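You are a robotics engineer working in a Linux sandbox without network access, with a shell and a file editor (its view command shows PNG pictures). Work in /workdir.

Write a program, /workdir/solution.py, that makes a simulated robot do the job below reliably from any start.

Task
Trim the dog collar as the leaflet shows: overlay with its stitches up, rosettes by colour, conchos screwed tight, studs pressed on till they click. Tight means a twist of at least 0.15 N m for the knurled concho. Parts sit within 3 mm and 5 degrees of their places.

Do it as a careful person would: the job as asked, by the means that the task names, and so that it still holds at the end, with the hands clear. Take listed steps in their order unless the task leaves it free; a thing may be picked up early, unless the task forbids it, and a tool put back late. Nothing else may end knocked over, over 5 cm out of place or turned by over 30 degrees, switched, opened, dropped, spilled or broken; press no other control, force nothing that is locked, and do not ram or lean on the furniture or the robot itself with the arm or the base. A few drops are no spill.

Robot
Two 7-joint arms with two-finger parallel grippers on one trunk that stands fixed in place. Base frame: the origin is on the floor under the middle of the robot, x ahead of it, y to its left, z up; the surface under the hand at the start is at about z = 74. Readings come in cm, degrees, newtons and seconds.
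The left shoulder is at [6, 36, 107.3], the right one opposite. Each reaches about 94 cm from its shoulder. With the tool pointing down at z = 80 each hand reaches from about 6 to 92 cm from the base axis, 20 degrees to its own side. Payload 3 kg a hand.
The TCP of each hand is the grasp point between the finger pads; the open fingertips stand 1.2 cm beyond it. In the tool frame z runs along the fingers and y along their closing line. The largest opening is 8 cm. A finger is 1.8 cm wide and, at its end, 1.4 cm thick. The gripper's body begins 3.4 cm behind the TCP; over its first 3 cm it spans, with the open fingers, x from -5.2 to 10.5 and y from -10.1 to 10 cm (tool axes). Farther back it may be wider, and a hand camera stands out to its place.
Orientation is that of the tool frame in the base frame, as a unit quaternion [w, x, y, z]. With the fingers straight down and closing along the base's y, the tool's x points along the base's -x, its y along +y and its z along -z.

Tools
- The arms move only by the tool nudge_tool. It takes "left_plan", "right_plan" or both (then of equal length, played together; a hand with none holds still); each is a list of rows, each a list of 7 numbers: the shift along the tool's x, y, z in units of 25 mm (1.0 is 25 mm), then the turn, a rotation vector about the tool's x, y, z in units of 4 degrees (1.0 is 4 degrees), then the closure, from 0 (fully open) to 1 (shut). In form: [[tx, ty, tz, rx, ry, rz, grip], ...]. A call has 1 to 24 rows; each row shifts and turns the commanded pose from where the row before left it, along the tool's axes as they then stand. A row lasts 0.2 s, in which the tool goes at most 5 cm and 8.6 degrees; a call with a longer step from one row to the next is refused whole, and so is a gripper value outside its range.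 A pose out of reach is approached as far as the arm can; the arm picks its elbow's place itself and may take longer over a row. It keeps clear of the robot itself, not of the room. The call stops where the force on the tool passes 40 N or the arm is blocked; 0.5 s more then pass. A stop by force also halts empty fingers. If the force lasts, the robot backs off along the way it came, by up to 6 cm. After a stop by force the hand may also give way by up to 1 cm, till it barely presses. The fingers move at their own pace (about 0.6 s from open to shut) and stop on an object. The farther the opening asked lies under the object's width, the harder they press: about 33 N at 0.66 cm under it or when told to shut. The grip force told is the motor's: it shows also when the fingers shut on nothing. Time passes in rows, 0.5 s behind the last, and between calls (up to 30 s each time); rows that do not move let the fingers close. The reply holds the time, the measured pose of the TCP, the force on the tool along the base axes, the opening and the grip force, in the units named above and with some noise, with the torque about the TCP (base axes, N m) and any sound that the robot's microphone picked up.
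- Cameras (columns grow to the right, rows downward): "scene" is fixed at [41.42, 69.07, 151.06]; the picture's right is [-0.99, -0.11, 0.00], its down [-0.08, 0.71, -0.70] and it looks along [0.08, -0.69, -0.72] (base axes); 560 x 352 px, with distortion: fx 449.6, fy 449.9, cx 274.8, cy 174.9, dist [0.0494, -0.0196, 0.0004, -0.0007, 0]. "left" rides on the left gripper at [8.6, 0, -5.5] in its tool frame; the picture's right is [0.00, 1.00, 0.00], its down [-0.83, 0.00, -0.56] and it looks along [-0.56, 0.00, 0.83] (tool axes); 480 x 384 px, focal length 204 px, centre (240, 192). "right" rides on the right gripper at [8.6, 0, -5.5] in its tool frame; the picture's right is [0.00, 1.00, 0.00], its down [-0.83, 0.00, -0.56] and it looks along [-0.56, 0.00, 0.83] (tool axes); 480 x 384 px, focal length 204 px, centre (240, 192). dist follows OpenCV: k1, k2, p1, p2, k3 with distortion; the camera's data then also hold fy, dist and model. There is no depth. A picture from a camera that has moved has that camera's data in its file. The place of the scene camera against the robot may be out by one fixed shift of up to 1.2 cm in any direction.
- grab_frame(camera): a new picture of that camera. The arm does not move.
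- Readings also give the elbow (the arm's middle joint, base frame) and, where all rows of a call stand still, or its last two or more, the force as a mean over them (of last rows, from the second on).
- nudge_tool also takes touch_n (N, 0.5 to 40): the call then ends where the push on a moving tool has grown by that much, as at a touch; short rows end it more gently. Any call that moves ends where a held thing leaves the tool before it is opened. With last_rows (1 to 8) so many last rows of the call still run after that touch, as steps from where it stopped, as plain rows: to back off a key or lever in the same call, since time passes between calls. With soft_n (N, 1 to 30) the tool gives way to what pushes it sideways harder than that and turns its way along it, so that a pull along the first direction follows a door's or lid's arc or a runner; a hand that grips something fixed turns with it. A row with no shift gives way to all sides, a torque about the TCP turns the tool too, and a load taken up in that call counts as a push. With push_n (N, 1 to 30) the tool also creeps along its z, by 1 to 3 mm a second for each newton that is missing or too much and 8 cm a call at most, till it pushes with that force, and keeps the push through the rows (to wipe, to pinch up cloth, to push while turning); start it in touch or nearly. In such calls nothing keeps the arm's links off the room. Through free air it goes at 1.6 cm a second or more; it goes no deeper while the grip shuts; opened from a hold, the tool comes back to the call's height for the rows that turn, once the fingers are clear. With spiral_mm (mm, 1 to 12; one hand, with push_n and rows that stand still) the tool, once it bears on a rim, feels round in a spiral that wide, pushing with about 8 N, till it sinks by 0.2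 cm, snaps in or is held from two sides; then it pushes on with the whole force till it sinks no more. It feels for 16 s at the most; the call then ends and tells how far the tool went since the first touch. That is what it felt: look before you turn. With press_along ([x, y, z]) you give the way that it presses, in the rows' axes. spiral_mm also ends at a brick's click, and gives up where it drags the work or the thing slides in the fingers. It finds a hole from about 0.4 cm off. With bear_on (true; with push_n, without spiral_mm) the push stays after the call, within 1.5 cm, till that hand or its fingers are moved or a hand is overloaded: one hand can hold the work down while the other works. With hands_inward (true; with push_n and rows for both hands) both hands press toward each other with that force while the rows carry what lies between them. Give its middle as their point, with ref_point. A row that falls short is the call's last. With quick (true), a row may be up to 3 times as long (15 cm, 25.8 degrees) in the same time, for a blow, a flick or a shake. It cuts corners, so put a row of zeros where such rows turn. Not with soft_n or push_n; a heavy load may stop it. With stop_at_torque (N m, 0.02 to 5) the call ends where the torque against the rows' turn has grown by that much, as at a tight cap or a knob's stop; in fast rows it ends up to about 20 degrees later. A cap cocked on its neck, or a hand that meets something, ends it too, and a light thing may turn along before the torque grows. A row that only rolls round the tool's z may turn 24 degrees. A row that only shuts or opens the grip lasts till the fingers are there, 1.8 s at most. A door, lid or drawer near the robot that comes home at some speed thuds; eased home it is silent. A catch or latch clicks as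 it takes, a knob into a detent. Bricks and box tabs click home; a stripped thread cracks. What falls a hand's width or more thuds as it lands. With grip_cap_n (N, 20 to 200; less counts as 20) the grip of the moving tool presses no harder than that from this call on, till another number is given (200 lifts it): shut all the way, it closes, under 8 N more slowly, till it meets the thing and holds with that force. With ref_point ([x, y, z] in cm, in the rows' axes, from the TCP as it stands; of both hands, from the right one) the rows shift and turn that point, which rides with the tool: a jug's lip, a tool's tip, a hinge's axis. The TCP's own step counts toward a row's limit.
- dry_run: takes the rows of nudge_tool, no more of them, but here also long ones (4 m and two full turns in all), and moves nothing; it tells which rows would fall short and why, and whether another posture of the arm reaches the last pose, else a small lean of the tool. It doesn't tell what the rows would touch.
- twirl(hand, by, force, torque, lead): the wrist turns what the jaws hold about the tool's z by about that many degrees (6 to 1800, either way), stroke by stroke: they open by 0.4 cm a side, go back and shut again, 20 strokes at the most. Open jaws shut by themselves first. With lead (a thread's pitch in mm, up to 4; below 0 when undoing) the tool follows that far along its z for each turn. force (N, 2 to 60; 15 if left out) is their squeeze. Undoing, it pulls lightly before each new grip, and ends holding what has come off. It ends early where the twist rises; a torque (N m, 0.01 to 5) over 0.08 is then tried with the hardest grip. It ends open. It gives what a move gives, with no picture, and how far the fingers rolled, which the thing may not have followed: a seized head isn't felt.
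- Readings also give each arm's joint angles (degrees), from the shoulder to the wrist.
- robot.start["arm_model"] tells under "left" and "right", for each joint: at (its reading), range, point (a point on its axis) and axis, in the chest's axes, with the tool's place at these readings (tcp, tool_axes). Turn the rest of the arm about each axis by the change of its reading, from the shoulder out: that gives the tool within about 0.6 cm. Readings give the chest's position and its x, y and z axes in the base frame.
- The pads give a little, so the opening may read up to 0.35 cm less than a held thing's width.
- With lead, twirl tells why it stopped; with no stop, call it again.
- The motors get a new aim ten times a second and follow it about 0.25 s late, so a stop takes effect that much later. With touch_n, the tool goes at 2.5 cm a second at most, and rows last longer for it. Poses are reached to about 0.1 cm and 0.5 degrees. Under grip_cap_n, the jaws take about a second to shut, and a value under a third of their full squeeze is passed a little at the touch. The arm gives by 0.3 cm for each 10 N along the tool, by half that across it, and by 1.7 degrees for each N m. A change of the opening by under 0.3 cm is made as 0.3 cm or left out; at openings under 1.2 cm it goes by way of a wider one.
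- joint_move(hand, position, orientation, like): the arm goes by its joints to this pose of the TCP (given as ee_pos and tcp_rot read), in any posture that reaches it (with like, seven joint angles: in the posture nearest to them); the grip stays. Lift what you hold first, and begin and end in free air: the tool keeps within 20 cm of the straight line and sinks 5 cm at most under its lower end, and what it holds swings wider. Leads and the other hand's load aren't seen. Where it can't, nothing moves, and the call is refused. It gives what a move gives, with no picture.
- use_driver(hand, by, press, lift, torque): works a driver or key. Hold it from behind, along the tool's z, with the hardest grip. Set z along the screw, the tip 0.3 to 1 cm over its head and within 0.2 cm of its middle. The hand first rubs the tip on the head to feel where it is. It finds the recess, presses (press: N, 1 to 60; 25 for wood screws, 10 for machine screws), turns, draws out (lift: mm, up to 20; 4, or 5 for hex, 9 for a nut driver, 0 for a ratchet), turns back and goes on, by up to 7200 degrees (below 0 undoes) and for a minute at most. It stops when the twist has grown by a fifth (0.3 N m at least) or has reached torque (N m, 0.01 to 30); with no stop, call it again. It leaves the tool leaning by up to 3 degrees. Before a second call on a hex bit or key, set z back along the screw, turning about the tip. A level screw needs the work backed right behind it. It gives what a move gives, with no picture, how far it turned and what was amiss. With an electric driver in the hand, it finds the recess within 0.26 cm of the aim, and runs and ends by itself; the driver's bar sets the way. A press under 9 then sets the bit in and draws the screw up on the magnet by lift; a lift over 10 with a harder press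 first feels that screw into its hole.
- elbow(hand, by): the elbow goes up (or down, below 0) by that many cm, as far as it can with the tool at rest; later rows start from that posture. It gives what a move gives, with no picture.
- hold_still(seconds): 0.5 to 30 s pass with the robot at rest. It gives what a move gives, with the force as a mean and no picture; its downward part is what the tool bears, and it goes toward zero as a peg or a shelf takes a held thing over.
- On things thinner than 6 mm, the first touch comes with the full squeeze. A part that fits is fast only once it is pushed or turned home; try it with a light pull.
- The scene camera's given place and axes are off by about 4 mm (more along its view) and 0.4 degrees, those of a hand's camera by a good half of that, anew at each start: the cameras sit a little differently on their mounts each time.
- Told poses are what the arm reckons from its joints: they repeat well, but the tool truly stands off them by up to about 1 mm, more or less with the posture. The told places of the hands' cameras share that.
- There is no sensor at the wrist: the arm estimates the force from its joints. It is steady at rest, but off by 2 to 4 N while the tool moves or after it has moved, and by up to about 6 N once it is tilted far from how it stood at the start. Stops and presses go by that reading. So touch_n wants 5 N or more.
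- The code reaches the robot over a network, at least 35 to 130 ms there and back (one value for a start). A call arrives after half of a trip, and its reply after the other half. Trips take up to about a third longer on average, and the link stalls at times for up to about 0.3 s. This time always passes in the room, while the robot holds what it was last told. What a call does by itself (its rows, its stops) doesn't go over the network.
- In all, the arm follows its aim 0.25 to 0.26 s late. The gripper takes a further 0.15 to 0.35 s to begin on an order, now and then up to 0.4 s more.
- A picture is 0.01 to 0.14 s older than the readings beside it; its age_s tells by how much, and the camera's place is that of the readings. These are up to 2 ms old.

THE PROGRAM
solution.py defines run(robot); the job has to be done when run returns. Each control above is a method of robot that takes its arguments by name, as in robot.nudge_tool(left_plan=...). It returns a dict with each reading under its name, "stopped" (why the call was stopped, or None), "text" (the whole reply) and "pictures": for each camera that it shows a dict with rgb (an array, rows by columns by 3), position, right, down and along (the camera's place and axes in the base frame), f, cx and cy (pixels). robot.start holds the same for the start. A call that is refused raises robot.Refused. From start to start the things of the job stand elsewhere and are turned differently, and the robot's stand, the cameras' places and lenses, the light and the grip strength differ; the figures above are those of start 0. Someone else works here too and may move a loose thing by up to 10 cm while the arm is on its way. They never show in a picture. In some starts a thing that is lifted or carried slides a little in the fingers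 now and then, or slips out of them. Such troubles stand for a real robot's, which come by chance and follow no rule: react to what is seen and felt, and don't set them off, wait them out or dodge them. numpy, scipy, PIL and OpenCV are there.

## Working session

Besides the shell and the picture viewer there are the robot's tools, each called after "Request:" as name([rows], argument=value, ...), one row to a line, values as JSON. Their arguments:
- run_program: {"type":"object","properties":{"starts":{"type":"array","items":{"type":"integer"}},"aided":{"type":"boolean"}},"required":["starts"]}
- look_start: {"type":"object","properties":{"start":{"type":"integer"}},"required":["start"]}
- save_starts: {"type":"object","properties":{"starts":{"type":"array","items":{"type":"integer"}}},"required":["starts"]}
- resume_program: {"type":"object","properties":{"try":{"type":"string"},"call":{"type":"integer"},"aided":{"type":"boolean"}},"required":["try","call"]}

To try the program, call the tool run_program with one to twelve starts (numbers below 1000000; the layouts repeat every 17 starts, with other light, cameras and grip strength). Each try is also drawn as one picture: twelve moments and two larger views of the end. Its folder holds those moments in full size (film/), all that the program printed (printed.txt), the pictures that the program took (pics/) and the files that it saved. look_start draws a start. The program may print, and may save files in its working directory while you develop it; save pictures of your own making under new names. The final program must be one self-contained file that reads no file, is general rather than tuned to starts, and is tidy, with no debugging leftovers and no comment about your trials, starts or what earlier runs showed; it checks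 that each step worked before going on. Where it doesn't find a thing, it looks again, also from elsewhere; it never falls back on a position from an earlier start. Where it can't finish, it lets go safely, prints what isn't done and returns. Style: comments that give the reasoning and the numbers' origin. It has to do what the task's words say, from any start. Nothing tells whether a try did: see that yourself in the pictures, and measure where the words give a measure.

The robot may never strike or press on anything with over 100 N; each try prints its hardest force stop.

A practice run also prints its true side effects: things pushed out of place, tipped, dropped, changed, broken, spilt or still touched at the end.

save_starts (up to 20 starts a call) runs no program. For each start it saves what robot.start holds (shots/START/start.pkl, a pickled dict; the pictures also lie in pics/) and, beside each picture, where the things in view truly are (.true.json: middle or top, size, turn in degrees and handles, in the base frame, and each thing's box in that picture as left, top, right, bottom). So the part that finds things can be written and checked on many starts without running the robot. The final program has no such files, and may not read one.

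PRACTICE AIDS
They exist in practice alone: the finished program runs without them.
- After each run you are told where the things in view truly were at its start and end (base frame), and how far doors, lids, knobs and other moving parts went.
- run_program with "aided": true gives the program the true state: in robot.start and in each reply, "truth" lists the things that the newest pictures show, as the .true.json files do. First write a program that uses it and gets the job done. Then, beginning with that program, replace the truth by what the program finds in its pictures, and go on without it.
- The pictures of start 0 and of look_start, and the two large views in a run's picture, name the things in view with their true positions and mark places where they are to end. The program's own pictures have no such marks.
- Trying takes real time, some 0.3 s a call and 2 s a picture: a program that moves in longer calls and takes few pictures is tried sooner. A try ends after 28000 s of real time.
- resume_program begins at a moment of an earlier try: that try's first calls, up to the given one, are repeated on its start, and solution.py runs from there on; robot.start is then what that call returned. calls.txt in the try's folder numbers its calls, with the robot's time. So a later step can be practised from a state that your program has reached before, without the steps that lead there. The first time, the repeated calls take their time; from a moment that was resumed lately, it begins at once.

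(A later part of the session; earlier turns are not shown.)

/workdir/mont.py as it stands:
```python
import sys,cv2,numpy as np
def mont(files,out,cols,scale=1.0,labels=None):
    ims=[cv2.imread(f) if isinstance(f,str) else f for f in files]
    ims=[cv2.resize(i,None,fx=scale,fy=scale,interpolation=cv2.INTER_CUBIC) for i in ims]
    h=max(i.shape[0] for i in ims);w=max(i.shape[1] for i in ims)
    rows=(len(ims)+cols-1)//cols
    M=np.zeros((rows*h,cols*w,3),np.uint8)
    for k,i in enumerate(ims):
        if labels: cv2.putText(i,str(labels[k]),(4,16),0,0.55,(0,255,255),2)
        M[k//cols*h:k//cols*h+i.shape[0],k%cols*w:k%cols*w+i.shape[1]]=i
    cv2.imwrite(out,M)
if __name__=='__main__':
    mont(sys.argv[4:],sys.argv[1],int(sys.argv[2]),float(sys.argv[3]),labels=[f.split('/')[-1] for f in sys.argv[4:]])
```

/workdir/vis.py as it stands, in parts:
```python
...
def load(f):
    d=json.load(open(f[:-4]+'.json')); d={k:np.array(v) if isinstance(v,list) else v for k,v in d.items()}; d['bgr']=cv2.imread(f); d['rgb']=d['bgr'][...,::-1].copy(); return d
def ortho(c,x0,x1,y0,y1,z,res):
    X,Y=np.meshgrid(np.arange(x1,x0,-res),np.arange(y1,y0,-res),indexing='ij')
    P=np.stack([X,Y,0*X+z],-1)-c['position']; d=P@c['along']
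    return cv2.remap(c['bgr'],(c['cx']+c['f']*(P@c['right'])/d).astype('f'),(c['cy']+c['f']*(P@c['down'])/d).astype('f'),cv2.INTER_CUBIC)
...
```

```bash
cd /workdir && ls && cat base0.py && cat vis.py && cat solution.py && ls runs
```

```text
base0.py
mont.py
pics
runs
shots
solution.py
start0
view
vis.py
import numpy as np, cv2, json, os, time, pickle
from scipy.spatial.transform import Rotation as Rot
def quat2R(q): return Rot.from_quat([q[1],q[2],q[3],q[0]]).as_matrix()
R0=np.diag([-1.,1,-1])
def down(yaw): return Rot.from_euler('z',yaw,degrees=True).as_matrix()@R0
class B:
    def __init__(s,robot):
        s.r=robot; s.last=robot.start; s.grip={'left':0.,'right':0.}
    def pose(s,h): return np.array(s.last[h+'_ee_pos']),quat2R(s.last[h+'_tcp_rot'])
    def rows(s,h,p,R,step=4.,rs=8.,grip=None,frm=None):
        p0,Ra=frm or s.pose(h)
        g=s.grip[h] if grip is None else grip
        rv=Rot.from_matrix(Ra.T@R).as_rotvec()
        n=int(max(1,np.ceil(np.linalg.norm(p-p0)/step),np.ceil(np.degrees(np.linalg.norm(rv))/rs)))
        out=[]
        for k in range(n):
            Rk=Ra@Rot.from_rotvec(rv*k/n).as_matrix()
            out.append([*(Rk.T@(p-p0)/n/2.5),*(np.degrees(rv)/n/4),g])
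        return [[float(x) for x in r] for r in out]
    def go(s,h,p,R=None,step=4.,rs=8.,grip=None,still=0,show=True,**kw):
        p=np.array(p,float)
        if R is None: R=s.pose(h)[1]
        if grip is not None: s.grip[h]=grip
        rows=s.rows(h,p,R,step,rs)+[[0,0,0,0,0,0,s.grip[h]]]*still
        while rows:
            t=time.time()
            s.last=s.r.nudge_tool(**{h+'_plan':rows[:24]},**kw); rows=rows[24:]
            if s.last['stopped']: break
        q,Rq=s.pose(h)
        if show: print(h,'go',p.round(2),'err',(q-p).round(2),np.degrees(Rot.from_matrix(Rq@R.T).as_rotvec()).round(2),'F',s.last[h+'_force'],'w',s.last[h+'_grip_width'],s.last[h+'_grasp_force'],'stop',s.last['stopped'],'pics',list(s.last.get('pictures',{})),'t',s.last['t'],'real %.1f'%(time.time()-t))
        return s.last
    def pic(s,h):
        t=time.time()
        s.lp=s.r.grab_frame(camera=h); return s.lp['pictures'][h]
    def tell(s,tag,h):
        L=s.last
        extra=[l for l in L['text'].split('\n') if not l.split(':')[0] in L and not l.startswith(('left_','right_','chest','truth'))]
        print(time.strftime('%M:%S'),tag,L[h+'_ee_pos'],'F',L[h+'_force'],'T',L[h+'_ft_torque'],'w',L[h+'_grip_width'],L[h+'_grasp_force'],'stop',L['stopped'],extra,{k:v for k,v in L.items() if not k.startswith(('left','right','chest','truth','text','pictures','stopped'))})
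    def exact(s,h,p,R,**kw):
        s.go(h,p,R,show=False,**kw)
        for i in range(3):
            q,Rq=s.pose(h)
            if np.abs(q-p).max()<0.025 and np.degrees(Rot.from_matrix(Rq@R.T).magnitude())<0.13: break
            s.go(h,p,R)
    def truth(s,cam,name):
        s.pic(cam); print('   truth',[(t['name'][:6],t['centre'],t['yaw'],t['tilt']) for t in s.lp['truth'] if name in t['name']])
def G(w): return 1-w/8
def desc(b,h,p,D,hs=(1.2,0.6),**kw):
    for dz in hs: b.go(h,np.array(p)+[0,0,dz],D,show=False,step=3)
    b.go(h,p,D,show=False,**kw)
def grip(b,h,g,n=4,**kw):
    b.grip[h]=g; b.last=b.r.nudge_tool(**{h+'_plan':[[0,0,0,0,0,0,g]]*n},**kw)
B.desc=desc; B.setgrip=grip
import glob,json,cv2,numpy as np
from mont import mont
def load(f):
    d=json.load(open(f[:-4]+'.json')); d={k:np.array(v) if isinstance(v,list) else v for k,v in d.items()}; d['bgr']=cv2.imread(f); d['rgb']=d['bgr'][...,::-1].copy(); return d
def ortho(c,x0,x1,y0,y1,z,res):
    X,Y=np.meshgrid(np.arange(x1,x0,-res),np.arange(y1,y0,-res),indexing='ij')
    P=np.stack([X,Y,0*X+z],-1)-c['position']; d=P@c['along']
    return cv2.remap(c['bgr'],(c['cx']+c['f']*(P@c['right'])/d).astype('f'),(c['cy']+c['f']*(P@c['down'])/d).astype('f'),cv2.INTER_CUBIC)
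CXY={}
for i in range(17):
    o=[t for c in('left','scene') for t in json.load(open(f'/workdir/shots/{i}/pics/000_{c}.true.json'))['things'] if t['name']=='overlay strap'][0]['centre']
    CXY[i]=(round(o[0]-12.7,1),o[1])
import numpy as np, cv2, json, os, time, pickle
from scipy.spatial.transform import Rotation as Rot
def quat2R(q): return Rot.from_quat([q[1],q[2],q[3],q[0]]).as_matrix()
R0=np.diag([-1.,1,-1])
def down(yaw): return Rot.from_euler('z',yaw,degrees=True).as_matrix()@R0
class B:
    def __init__(s,robot):
        s.r=robot; s.last=robot.start; s.grip={'left':0.,'right':0.}
    def pose(s,h): return np.array(s.last[h+'_ee_pos']),quat2R(s.last[h+'_tcp_rot'])
    def rows(s,h,p,R,step=4.,rs=8.,grip=None,frm=None):
        p0,Ra=frm or s.pose(h)
        g=s.grip[h] if grip is None else grip
        rv=Rot.from_matrix(Ra.T@R).as_rotvec()
        n=int(max(1,np.ceil(np.linalg.norm(p-p0)/step),np.ceil(np.degrees(np.linalg.norm(rv))/rs)))
        out=[]
        for k in range(n):
            Rk=Ra@Rot.from_rotvec(rv*k/n).as_matrix()
            out.append([*(Rk.T@(p-p0)/n/2.5),*(np.degrees(rv)/n/4),g])
        return [[float(x) for x in r] for r in out]
    def go(s,h,p,R=None,step=4.,rs=8.,grip=None,still=0,show=True,**kw):
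        p=np.array(p,float)
        if R is None: R=s.pose(h)[1]
        if grip is not None: s.grip[h]=grip
        rows=s.rows(h,p,R,step,rs)+[[0,0,0,0,0,0,s.grip[h]]]*still
        while rows:
            t=time.time()
            s.last=s.r.nudge_tool(**{h+'_plan':rows[:24]},**kw); rows=rows[24:]
            if s.last['stopped']: break
        q,Rq=s.pose(h)
        if show: print(h,'go',p.round(2),'err',(q-p).round(2),np.degrees(Rot.from_matrix(Rq@R.T).as_rotvec()).round(2),'F',s.last[h+'_force'],'w',s.last[h+'_grip_width'],s.last[h+'_grasp_force'],'stop',s.last['stopped'],'pics',list(s.last.get('pictures',{})),'t',s.last['t'],'real %.1f'%(time.time()-t))
        return s.last
    def pic(s,h):
        t=time.time()
        s.lp=s.r.grab_frame(camera=h); return s.lp['pictures'][h]
    def tell(s,tag,h):
        L=s.last
        extra=[l for l in L['text'].split('\n') if not l.split(':')[0] in L and not l.startswith(('left_','right_','chest','truth'))]
        print(time.strftime('%M:%S'),tag,L[h+'_ee_pos'],'F',L[h+'_force'],'T',L[h+'_ft_torque'],'w',L[h+'_grip_width'],L[h+'_grasp_force'],'stop',L['stopped'],extra,{k:v for k,v in L.items() if not k.startswith(('left','right','chest','truth','text','pictures','stopped'))})
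    def exact(s,h,p,R,**kw):
        s.go(h,p,R,show=False,**kw)
        for i in range(3):
            q,Rq=s.pose(h)
            if np.abs(q-p).max()<0.025 and np.degrees(Rot.from_matrix(Rq@R.T).magnitude())<0.13: break
            s.go(h,p,R)
    def truth(s,cam,name):
        s.pic(cam); print('   truth',[(t['name'][:6],t['centre'],t['yaw'],t['tilt']) for t in s.lp['truth'] if name in t['name']])
def G(w): return 1-w/8
def desc(b,h,p,D,hs=(1.2,0.6),**kw):
    for dz in hs: b.go(h,np.array(p)+[0,0,dz],D,show=False,step=3)
    b.go(h,p,D,show=False,**kw)
def grip(b,h,g,n=4,**kw):
    b.grip[h]=g; b.last=b.r.nudge_tool(**{h+'_plan':[[0,0,0,0,0,0,g]]*n},**kw)
B.desc=desc; B.setgrip=grip
def run(robot):
    import sys; sys.stdout=open("log.txt","w",buffering=1)
    b=B(robot); T=robot.start['truth']
    o=[t for t in T if t['name']=='overlay strap'][0]['centre']
    cx,cy=o[0]-12.7,o[1]
    data=[]; seen={}
    def pic(h,tag):
        p=b.pic(h); data.append(dict(tag=tag,hand=h,pic=p,pos=b.last[h+'_ee_pos'],quat=b.last[h+'_tcp_rot'],joints=b.last[h+'_joint angles']))
        for t in b.lp['truth']: seen[(t['name'],tuple(t['centre']))]=t
    def go(h,p,yaw,**k): b.go(h,p,down(yaw),show=False,step=4.8,rs=8.4,**k)
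    go('right',[35,-42,100],0); go('left',[48,0,102],0); pic('left','over')
    for h,s in (('left',1),('right',-1)):
        go(h,[cx-12,cy+15*s,93],0); pic(h,'survey')
        go(h,[cx,cy+3*s,84],40*s)
        for yaw in (40,0,-45,-90,-135,-180): go(h,[cx,cy+3*s,84],yaw*s); pic(h,'cal')
        go(h,[cx+4,cy+3*s,84],-90*s); pic(h,'cal')
        go(h,[cx-4,cy+3*s,84],-90*s); pic(h,'cal')
        go(h,[cx,cy+8*s,80.5],-90*s); pic(h,'cal')
        go(h,[cx,cy-1*s,80.5],-90*s,grip=1); pic(h,'cal')
        go(h,[cx+7,cy-3,79],-90*s)
        b.go(h,[cx+7,cy-3,76],step=0.2,touch_n=6,show=False); b.tell('touch',h)
        for i in range(2): b.go(h,b.pose(h)[0]-[0,0,0.15],show=False); b.tell('press',h)
        data.append(dict(tag='touch',hand=h,pos=b.last[h+'_ee_pos']))
        go(h,[cx+7,cy-3,81],-90*s); go(h,[cx+11,cy+2*s,83],-90*s,grip=G(4.5)); pic(h,'overlay')
        go(h,[cx+7,cy+6*s,81],-90*s); pic(h,'rosette')
        name='concho' if s==1 else 'stud'
        L=sorted([t for t in seen.values() if name in t['name']],key=lambda t:t['centre'][0])
        for t in L[:2]+L[-1:]:
            c=np.array(t['centre']); yaw=-90*s if c[2]>75.9 else 0
            R=down(yaw); ex,ey=R[:,0],R[:,1]; hov=np.array([c[0],c[1],80.0])
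            go(h,hov-8.6*ex+[0,0,1],yaw); pic(h,('part',t['name'],t['centre'],t['tilt']))
            go(h,hov-5*ex+5.5*ey*s,yaw); pic(h,('part',t['name'],t['centre'],t['tilt']))
            go(h,hov,yaw); pic(h,('part',t['name'],t['centre'],t['tilt']))
        go(h,b.pose(h)[0]+[0,0,8],yaw); go(h,[35,42*s,100],0,grip=0)
    pickle.dump(dict(data=data,cx=cx,cy=cy,truth=list(seen.values())),open('data.pkl','wb'))
002_start0
003_start0
004_start0
004_start1
004_start2
004_start3
004_start4
004_start5
004_start6
004_start7
004_start8
005_start10
005_start11
005_start12
005_start13
005_start14
005_start15
005_start16
005_start9
006_start13
007_start13
008_start13
009_start13
010_start0
010_start12
010_start15
010_start18
010_start2
010_start31
010_start5
010_start8
```

View /workdir/start0/pics/000_scene.png

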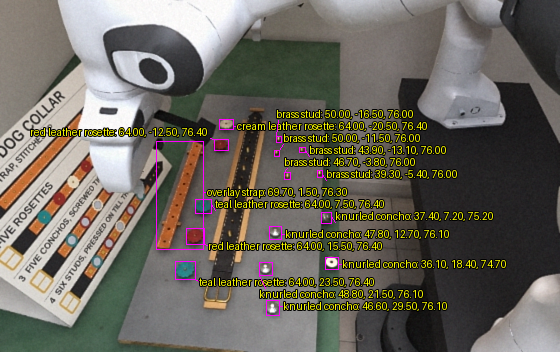

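```bash
cd /workdir && cat mont.py && python3 - <<'E'
import pickle,numpy as np,cv2
from mont import mont
D=pickle.load(open('runs/010_start0/data.pkl','rb'))
print(D['cx'],D['cy'])
for i,d in enumerate(D['data']): print(i,d['tag'],d['hand'],d['pos'], {k:(v if k!='rgb' else v.shape) for k,v in d['pic'].items()} if i==2 else '')
for t in D['truth']: print(t)
E
```

```text
import sys,cv2,numpy as np
def mont(files,out,cols,scale=1.0,labels=None):
    ims=[cv2.imread(f) if isinstance(f,str) else f for f in files]
    ims=[cv2.resize(i,None,fx=scale,fy=scale,interpolation=cv2.INTER_CUBIC) for i in ims]
    h=max(i.shape[0] for i in ims);w=max(i.shape[1] for i in ims)
    rows=(len(ims)+cols-1)//cols
    M=np.zeros((rows*h,cols*w,3),np.uint8)
    for k,i in enumerate(ims):
        if labels: cv2.putText(i,str(labels[k]),(4,16),0,0.55,(0,255,255),2)
        M[k//cols*h:k//cols*h+i.shape[0],k%cols*w:k%cols*w+i.shape[1]]=i
    cv2.imwrite(out,M)
if __name__=='__main__':
    mont(sys.argv[4:],sys.argv[1],int(sys.argv[2]),float(sys.argv[3]),labels=[f.split('/')[-1] for f in sys.argv[4:]])
57.0 1.5
0 over left [47.96, 0.1, 101.94] 
1 survey left [45.06, 16.32, 92.98] 
2 cal left [57.0, 4.5, 83.98] {'position': array([50.5 , -0.92, 89.42]), 'right': array([-0.6405,  0.768 ,  0.0025]), 'down': array([0.6354, 0.5281, 0.5633]), 'along': array([ 0.4313,  0.3624, -0.8263]), 'f': 204.2, 'cx': 240.0, 'cy': 192.0, 'age_s': 0.019, 'rgb': (384, 480, 3)}
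3 cal left [56.96, 4.52, 83.99] 
4 cal left [57.06, 4.43, 84.04] 
5 cal left [56.93, 4.58, 84.01] 
6 cal left [57.05, 4.48, 83.99] 
7 cal left [56.97, 4.48, 83.98] 
8 cal left [60.94, 4.54, 83.93] 
9 cal left [53.14, 4.46, 83.94] 
10 cal left [56.95, 9.49, 80.55] 
11 cal left [56.98, 0.5, 80.42] 
12 touch left [64.03, -1.48, 76.61] 
13 overlay left [67.97, 3.49, 83.06] 
14 rosette left [63.98, 7.52, 81.0] 
15 ('part', 'knurled concho', [36.1, 18.4, 74.7], 180) left [44.73, 18.39, 81.05] 
16 ('part', 'knurled concho', [36.1, 18.4, 74.7], 180) left [41.07, 23.95, 79.96] 
17 ('part', 'knurled concho', [36.1, 18.4, 74.7], 180) left [36.14, 18.42, 80.06] 
18 ('part', 'knurled concho', [37.4, 7.2, 75.2], 45) left [46.02, 7.12, 81.08] 
19 ('part', 'knurled concho', [37.4, 7.2, 75.2], 45) left [42.43, 12.71, 79.9] 
20 ('part', 'knurled concho', [37.4, 7.2, 75.2], 45) left [37.39, 7.26, 79.98] 
21 ('part', 'knurled concho', [48.8, 21.5, 76.1], 0) left [48.84, 12.89, 81.04] 
22 ('part', 'knurled concho', [48.8, 21.5, 76.1], 0) left [54.26, 16.52, 80.01] 
23 ('part', 'knurled concho', [48.8, 21.5, 76.1], 0) left [48.82, 21.53, 79.97] 
24 survey right [44.94, -13.5, 92.94] 
25 cal right [57.03, -1.55, 84.05] 
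26 cal right [57.0, -1.45, 83.94] 
27 cal right [57.03, -1.51, 84.04] 
28 cal right [57.0, -1.46, 83.99] 
29 cal right [56.99, -1.58, 83.92] 
30 cal right [56.99, -1.47, 84.07] 
31 cal right [61.08, -1.52, 83.96] 
32 cal right [52.95, -1.57, 84.0] 
33 cal right [56.99, -6.41, 80.43] 
34 cal right [56.97, 2.45, 80.52] 
35 touch right [64.03, -1.61, 76.65] 
36 overlay right [68.0, -0.56, 82.99] 
37 rosette right [63.97, -4.44, 81.0] 
38 ('part', 'brass stud', [39.3, -5.4, 76.0], 0) right [39.26, 3.06, 81.1] 
39 ('part', 'brass stud', [39.3, -5.4, 76.0], 0) right [44.77, -0.36, 79.97] 
40 ('part', 'brass stud', [39.3, -5.4, 76.0], 0) right [39.35, -5.36, 79.98] 
41 ('part', 'brass stud', [43.9, -13.1, 76.0], 0) right [43.89, -4.57, 81.03] 
42 ('part', 'brass stud', [43.9, -13.1, 76.0], 0) right [49.39, -8.08, 80.02] 
43 ('part', 'brass stud', [43.9, -13.1, 76.0], 0) right [43.94, -13.08, 80.01] 
44 ('part', 'brass stud', [50.0, -16.5, 76.0], 0) right [50.02, -7.9, 80.9] 
45 ('part', 'brass stud', [50.0, -16.5, 76.0], 0) right [55.5, -11.51, 80.0] 
46 ('part', 'brass stud', [50.0, -16.5, 76.0], 0) right [49.88, -16.44, 80.04] 
{'name': 'overlay strap', 'centre': [69.7, 1.5, 76.3], 'size': [35.0, 2.6, 0.3], 'yaw': -90.0, 'tilt': 0, 'foot_top_z': [76.2, 76.5]}
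{'name': 'teal leather rosette', 'centre': [64.0, 23.5, 76.4], 'size': [3.6, 3.6, 0.4], 'yaw': -90.0, 'tilt': 0, 'foot_top_z': [76.2, 76.6]}
{'name': 'red leather rosette', 'centre': [64.0, -12.5, 76.4], 'size': [3.6, 3.6, 0.4], 'yaw': -90.0, 'tilt': 0, 'foot_top_z': [76.2, 76.6]}
{'name': 'cream leather rosette', 'centre': [64.0, -20.5, 76.4], 'size': [3.6, 3.6, 0.4], 'yaw': -90.0, 'tilt': 0, 'foot_top_z': [76.2, 76.6]}
{'name': 'red leather rosette', 'centre': [64.0, 15.5, 76.4], 'size': [3.6, 3.6, 0.4], 'yaw': -90.0, 'tilt': 0, 'foot_top_z': [76.2, 76.6]}
{'name': 'teal leather rosette', 'centre': [64.0, 7.5, 76.4], 'size': [3.6, 3.6, 0.4], 'yaw': -90.0, 'tilt': 0, 'foot_top_z': [76.2, 76.6]}
{'name': 'knurled concho', 'centre': [46.6, 29.5, 76.1], 'size': [2.4, 2.4, 1.3], 'yaw': 14.0, 'tilt': 0, 'foot_top_z': [75.4, 76.7]}
{'name': 'knurled concho', 'centre': [48.8, 21.5, 76.1], 'size': [2.4, 2.4, 1.3], 'yaw': -82.0, 'tilt': 0, 'foot_top_z': [75.4, 76.7]}
{'name': 'knurled concho', 'centre': [47.8, 12.7, 76.1], 'size': [2.4, 2.4, 1.3], 'yaw': 148.0, 'tilt': 0, 'foot_top_z': [75.4, 76.7]}
{'name': 'knurled concho', 'centre': [36.1, 18.4, 74.7], 'size': [2.4, 2.4, 1.3], 'yaw': 6.0, 'tilt': 180, 'foot_top_z': [74.0, 75.3]}
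{'name': 'knurled concho', 'centre': [37.4, 7.2, 75.2], 'size': [2.4, 2.4, 1.3], 'yaw': -47.0, 'tilt': 45, 'foot_top_z': [73.6, 76.9]}
{'name': 'brass stud', 'centre': [46.7, -3.8, 76.0], 'size': [1.3, 1.3, 1.2], 'yaw': -57.0, 'tilt': 0, 'foot_top_z': [75.4, 76.6]}
{'name': 'brass stud', 'centre': [50.0, -11.5, 76.0], 'size': [1.3, 1.3, 1.2], 'yaw': 90.0, 'tilt': 0, 'foot_top_z': [75.4, 76.6]}
{'name': 'brass stud', 'centre': [50.0, -16.5, 76.0], 'size': [1.3, 1.3, 1.2], 'yaw': 90.0, 'tilt': 0, 'foot_top_z': [75.4, 76.6]}
{'name': 'brass stud', 'centre': [39.3, -5.4, 76.0], 'size': [1.3, 1.3, 1.2], 'yaw': 14.0, 'tilt': 0, 'foot_top_z': [75.4, 76.6]}
{'name': 'brass stud', 'centre': [43.9, -13.1, 76.0], 'size': [1.3, 1.3, 1.2], 'yaw': 75.0, 'tilt': 0, 'foot_top_z': [75.4, 76.6]}
```

```bash
cd /workdir && cat > dat.py <<'E'
import pickle,numpy as np,cv2
from mont import mont
def D(n): return pickle.load(open(f'/workdir/runs/010_start{n}/data.pkl','rb'))
def bgr(d): return np.ascontiguousarray(d['pic']['rgb'][...,::-1])
E
python3 - <<'E'
from dat import *
d=D(0)['data']
idx=[0,1,2,5,8,10,11,13,14]
mont([bgr(d[i]) for i in idx],'view/a.png',3,1.0,idx)
idx=list(range(15,24))
mont([bgr(d[i]) for i in idx],'view/b.png',3,1.0,idx)
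E
```

```text
(no output)
```

View /workdir/view/a.png

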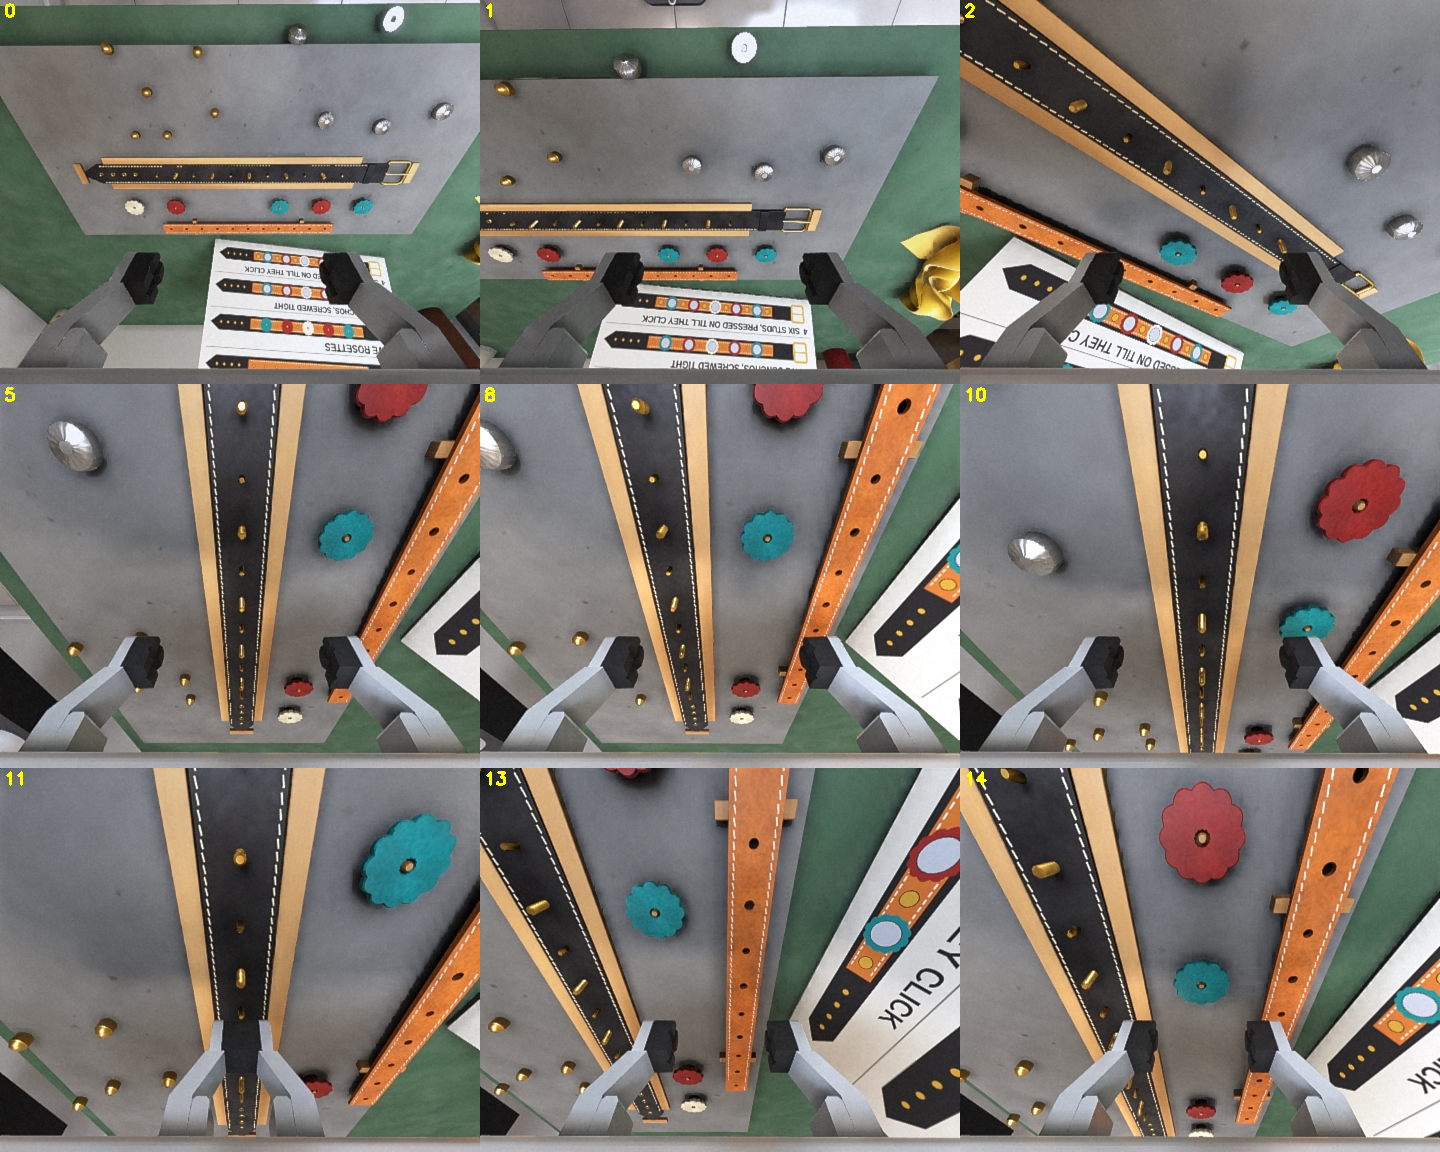

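View /workdir/view/b.png

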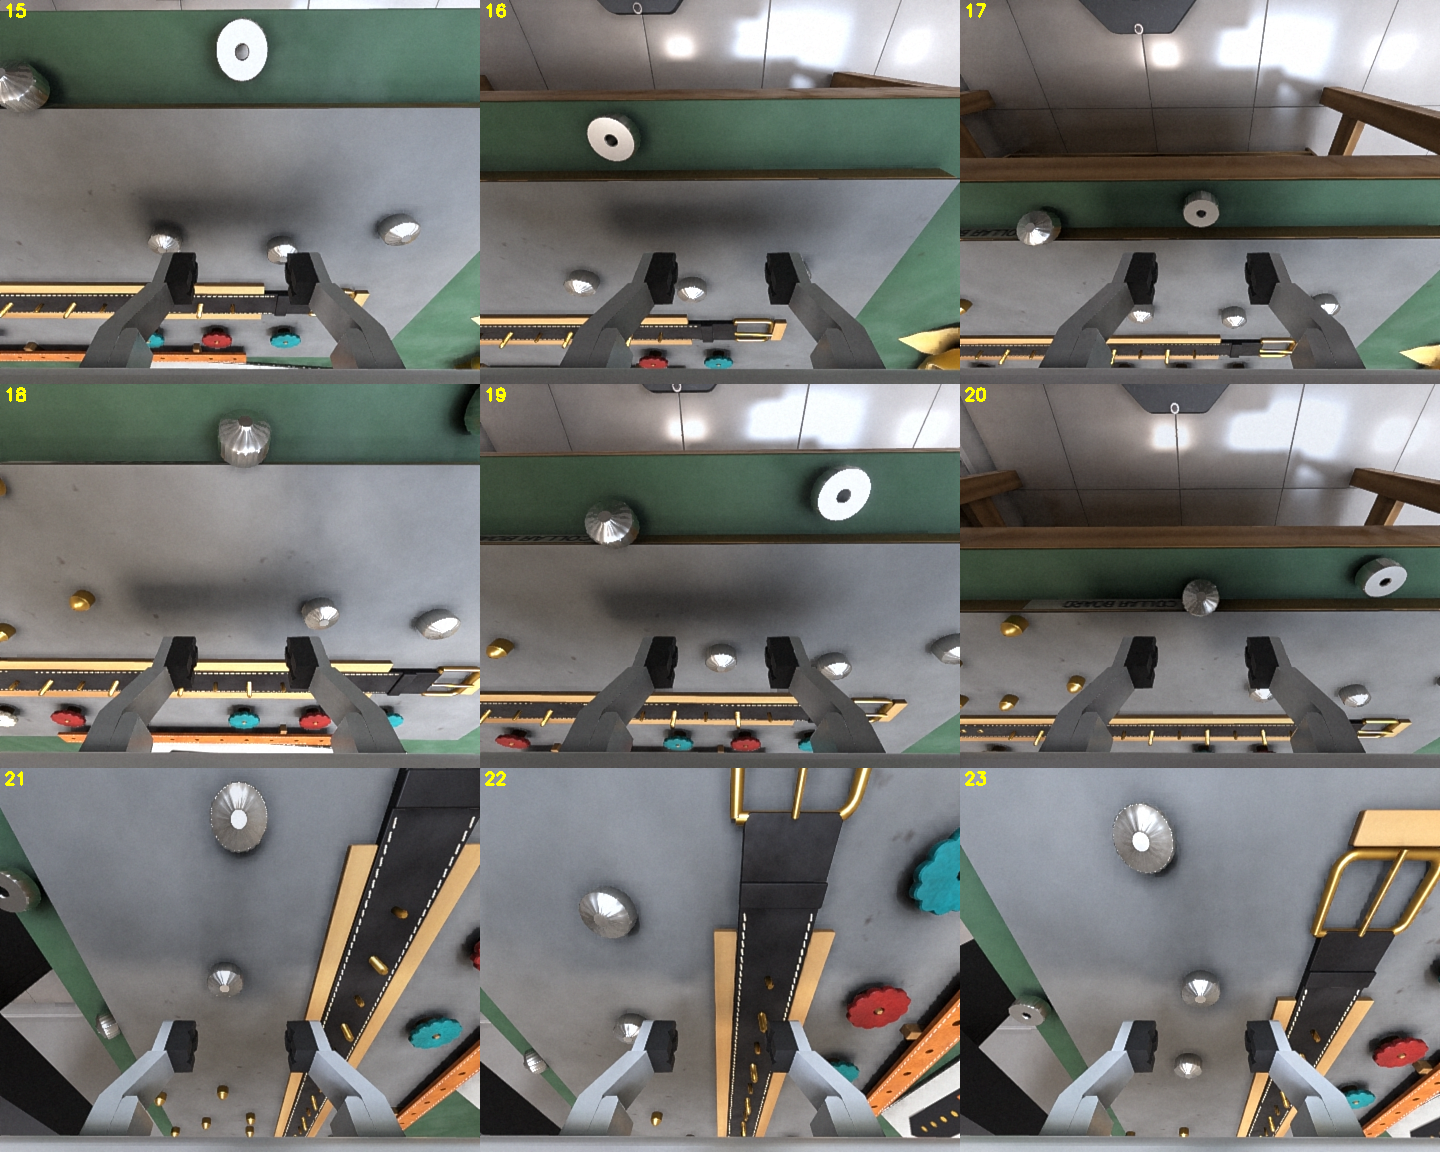

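```bash
cd /workdir && python3 - <<'E'
from dat import *
from vis import ortho
ims=[]
for n in (0,2,5,8,12,15,18,31):
    Q=D(n); d=Q['data']; cx,cy=Q['cx'],Q['cy']
    c=dict(d[3]['pic']); c['bgr']=bgr(d[3])
    ims.append(ortho(c,cx-2.6,cx+2.6,cy-16,cy+19,75.87,0.025))
mont(ims,'view/a.png',1,1.0)
E
```

```text
(no output)
```

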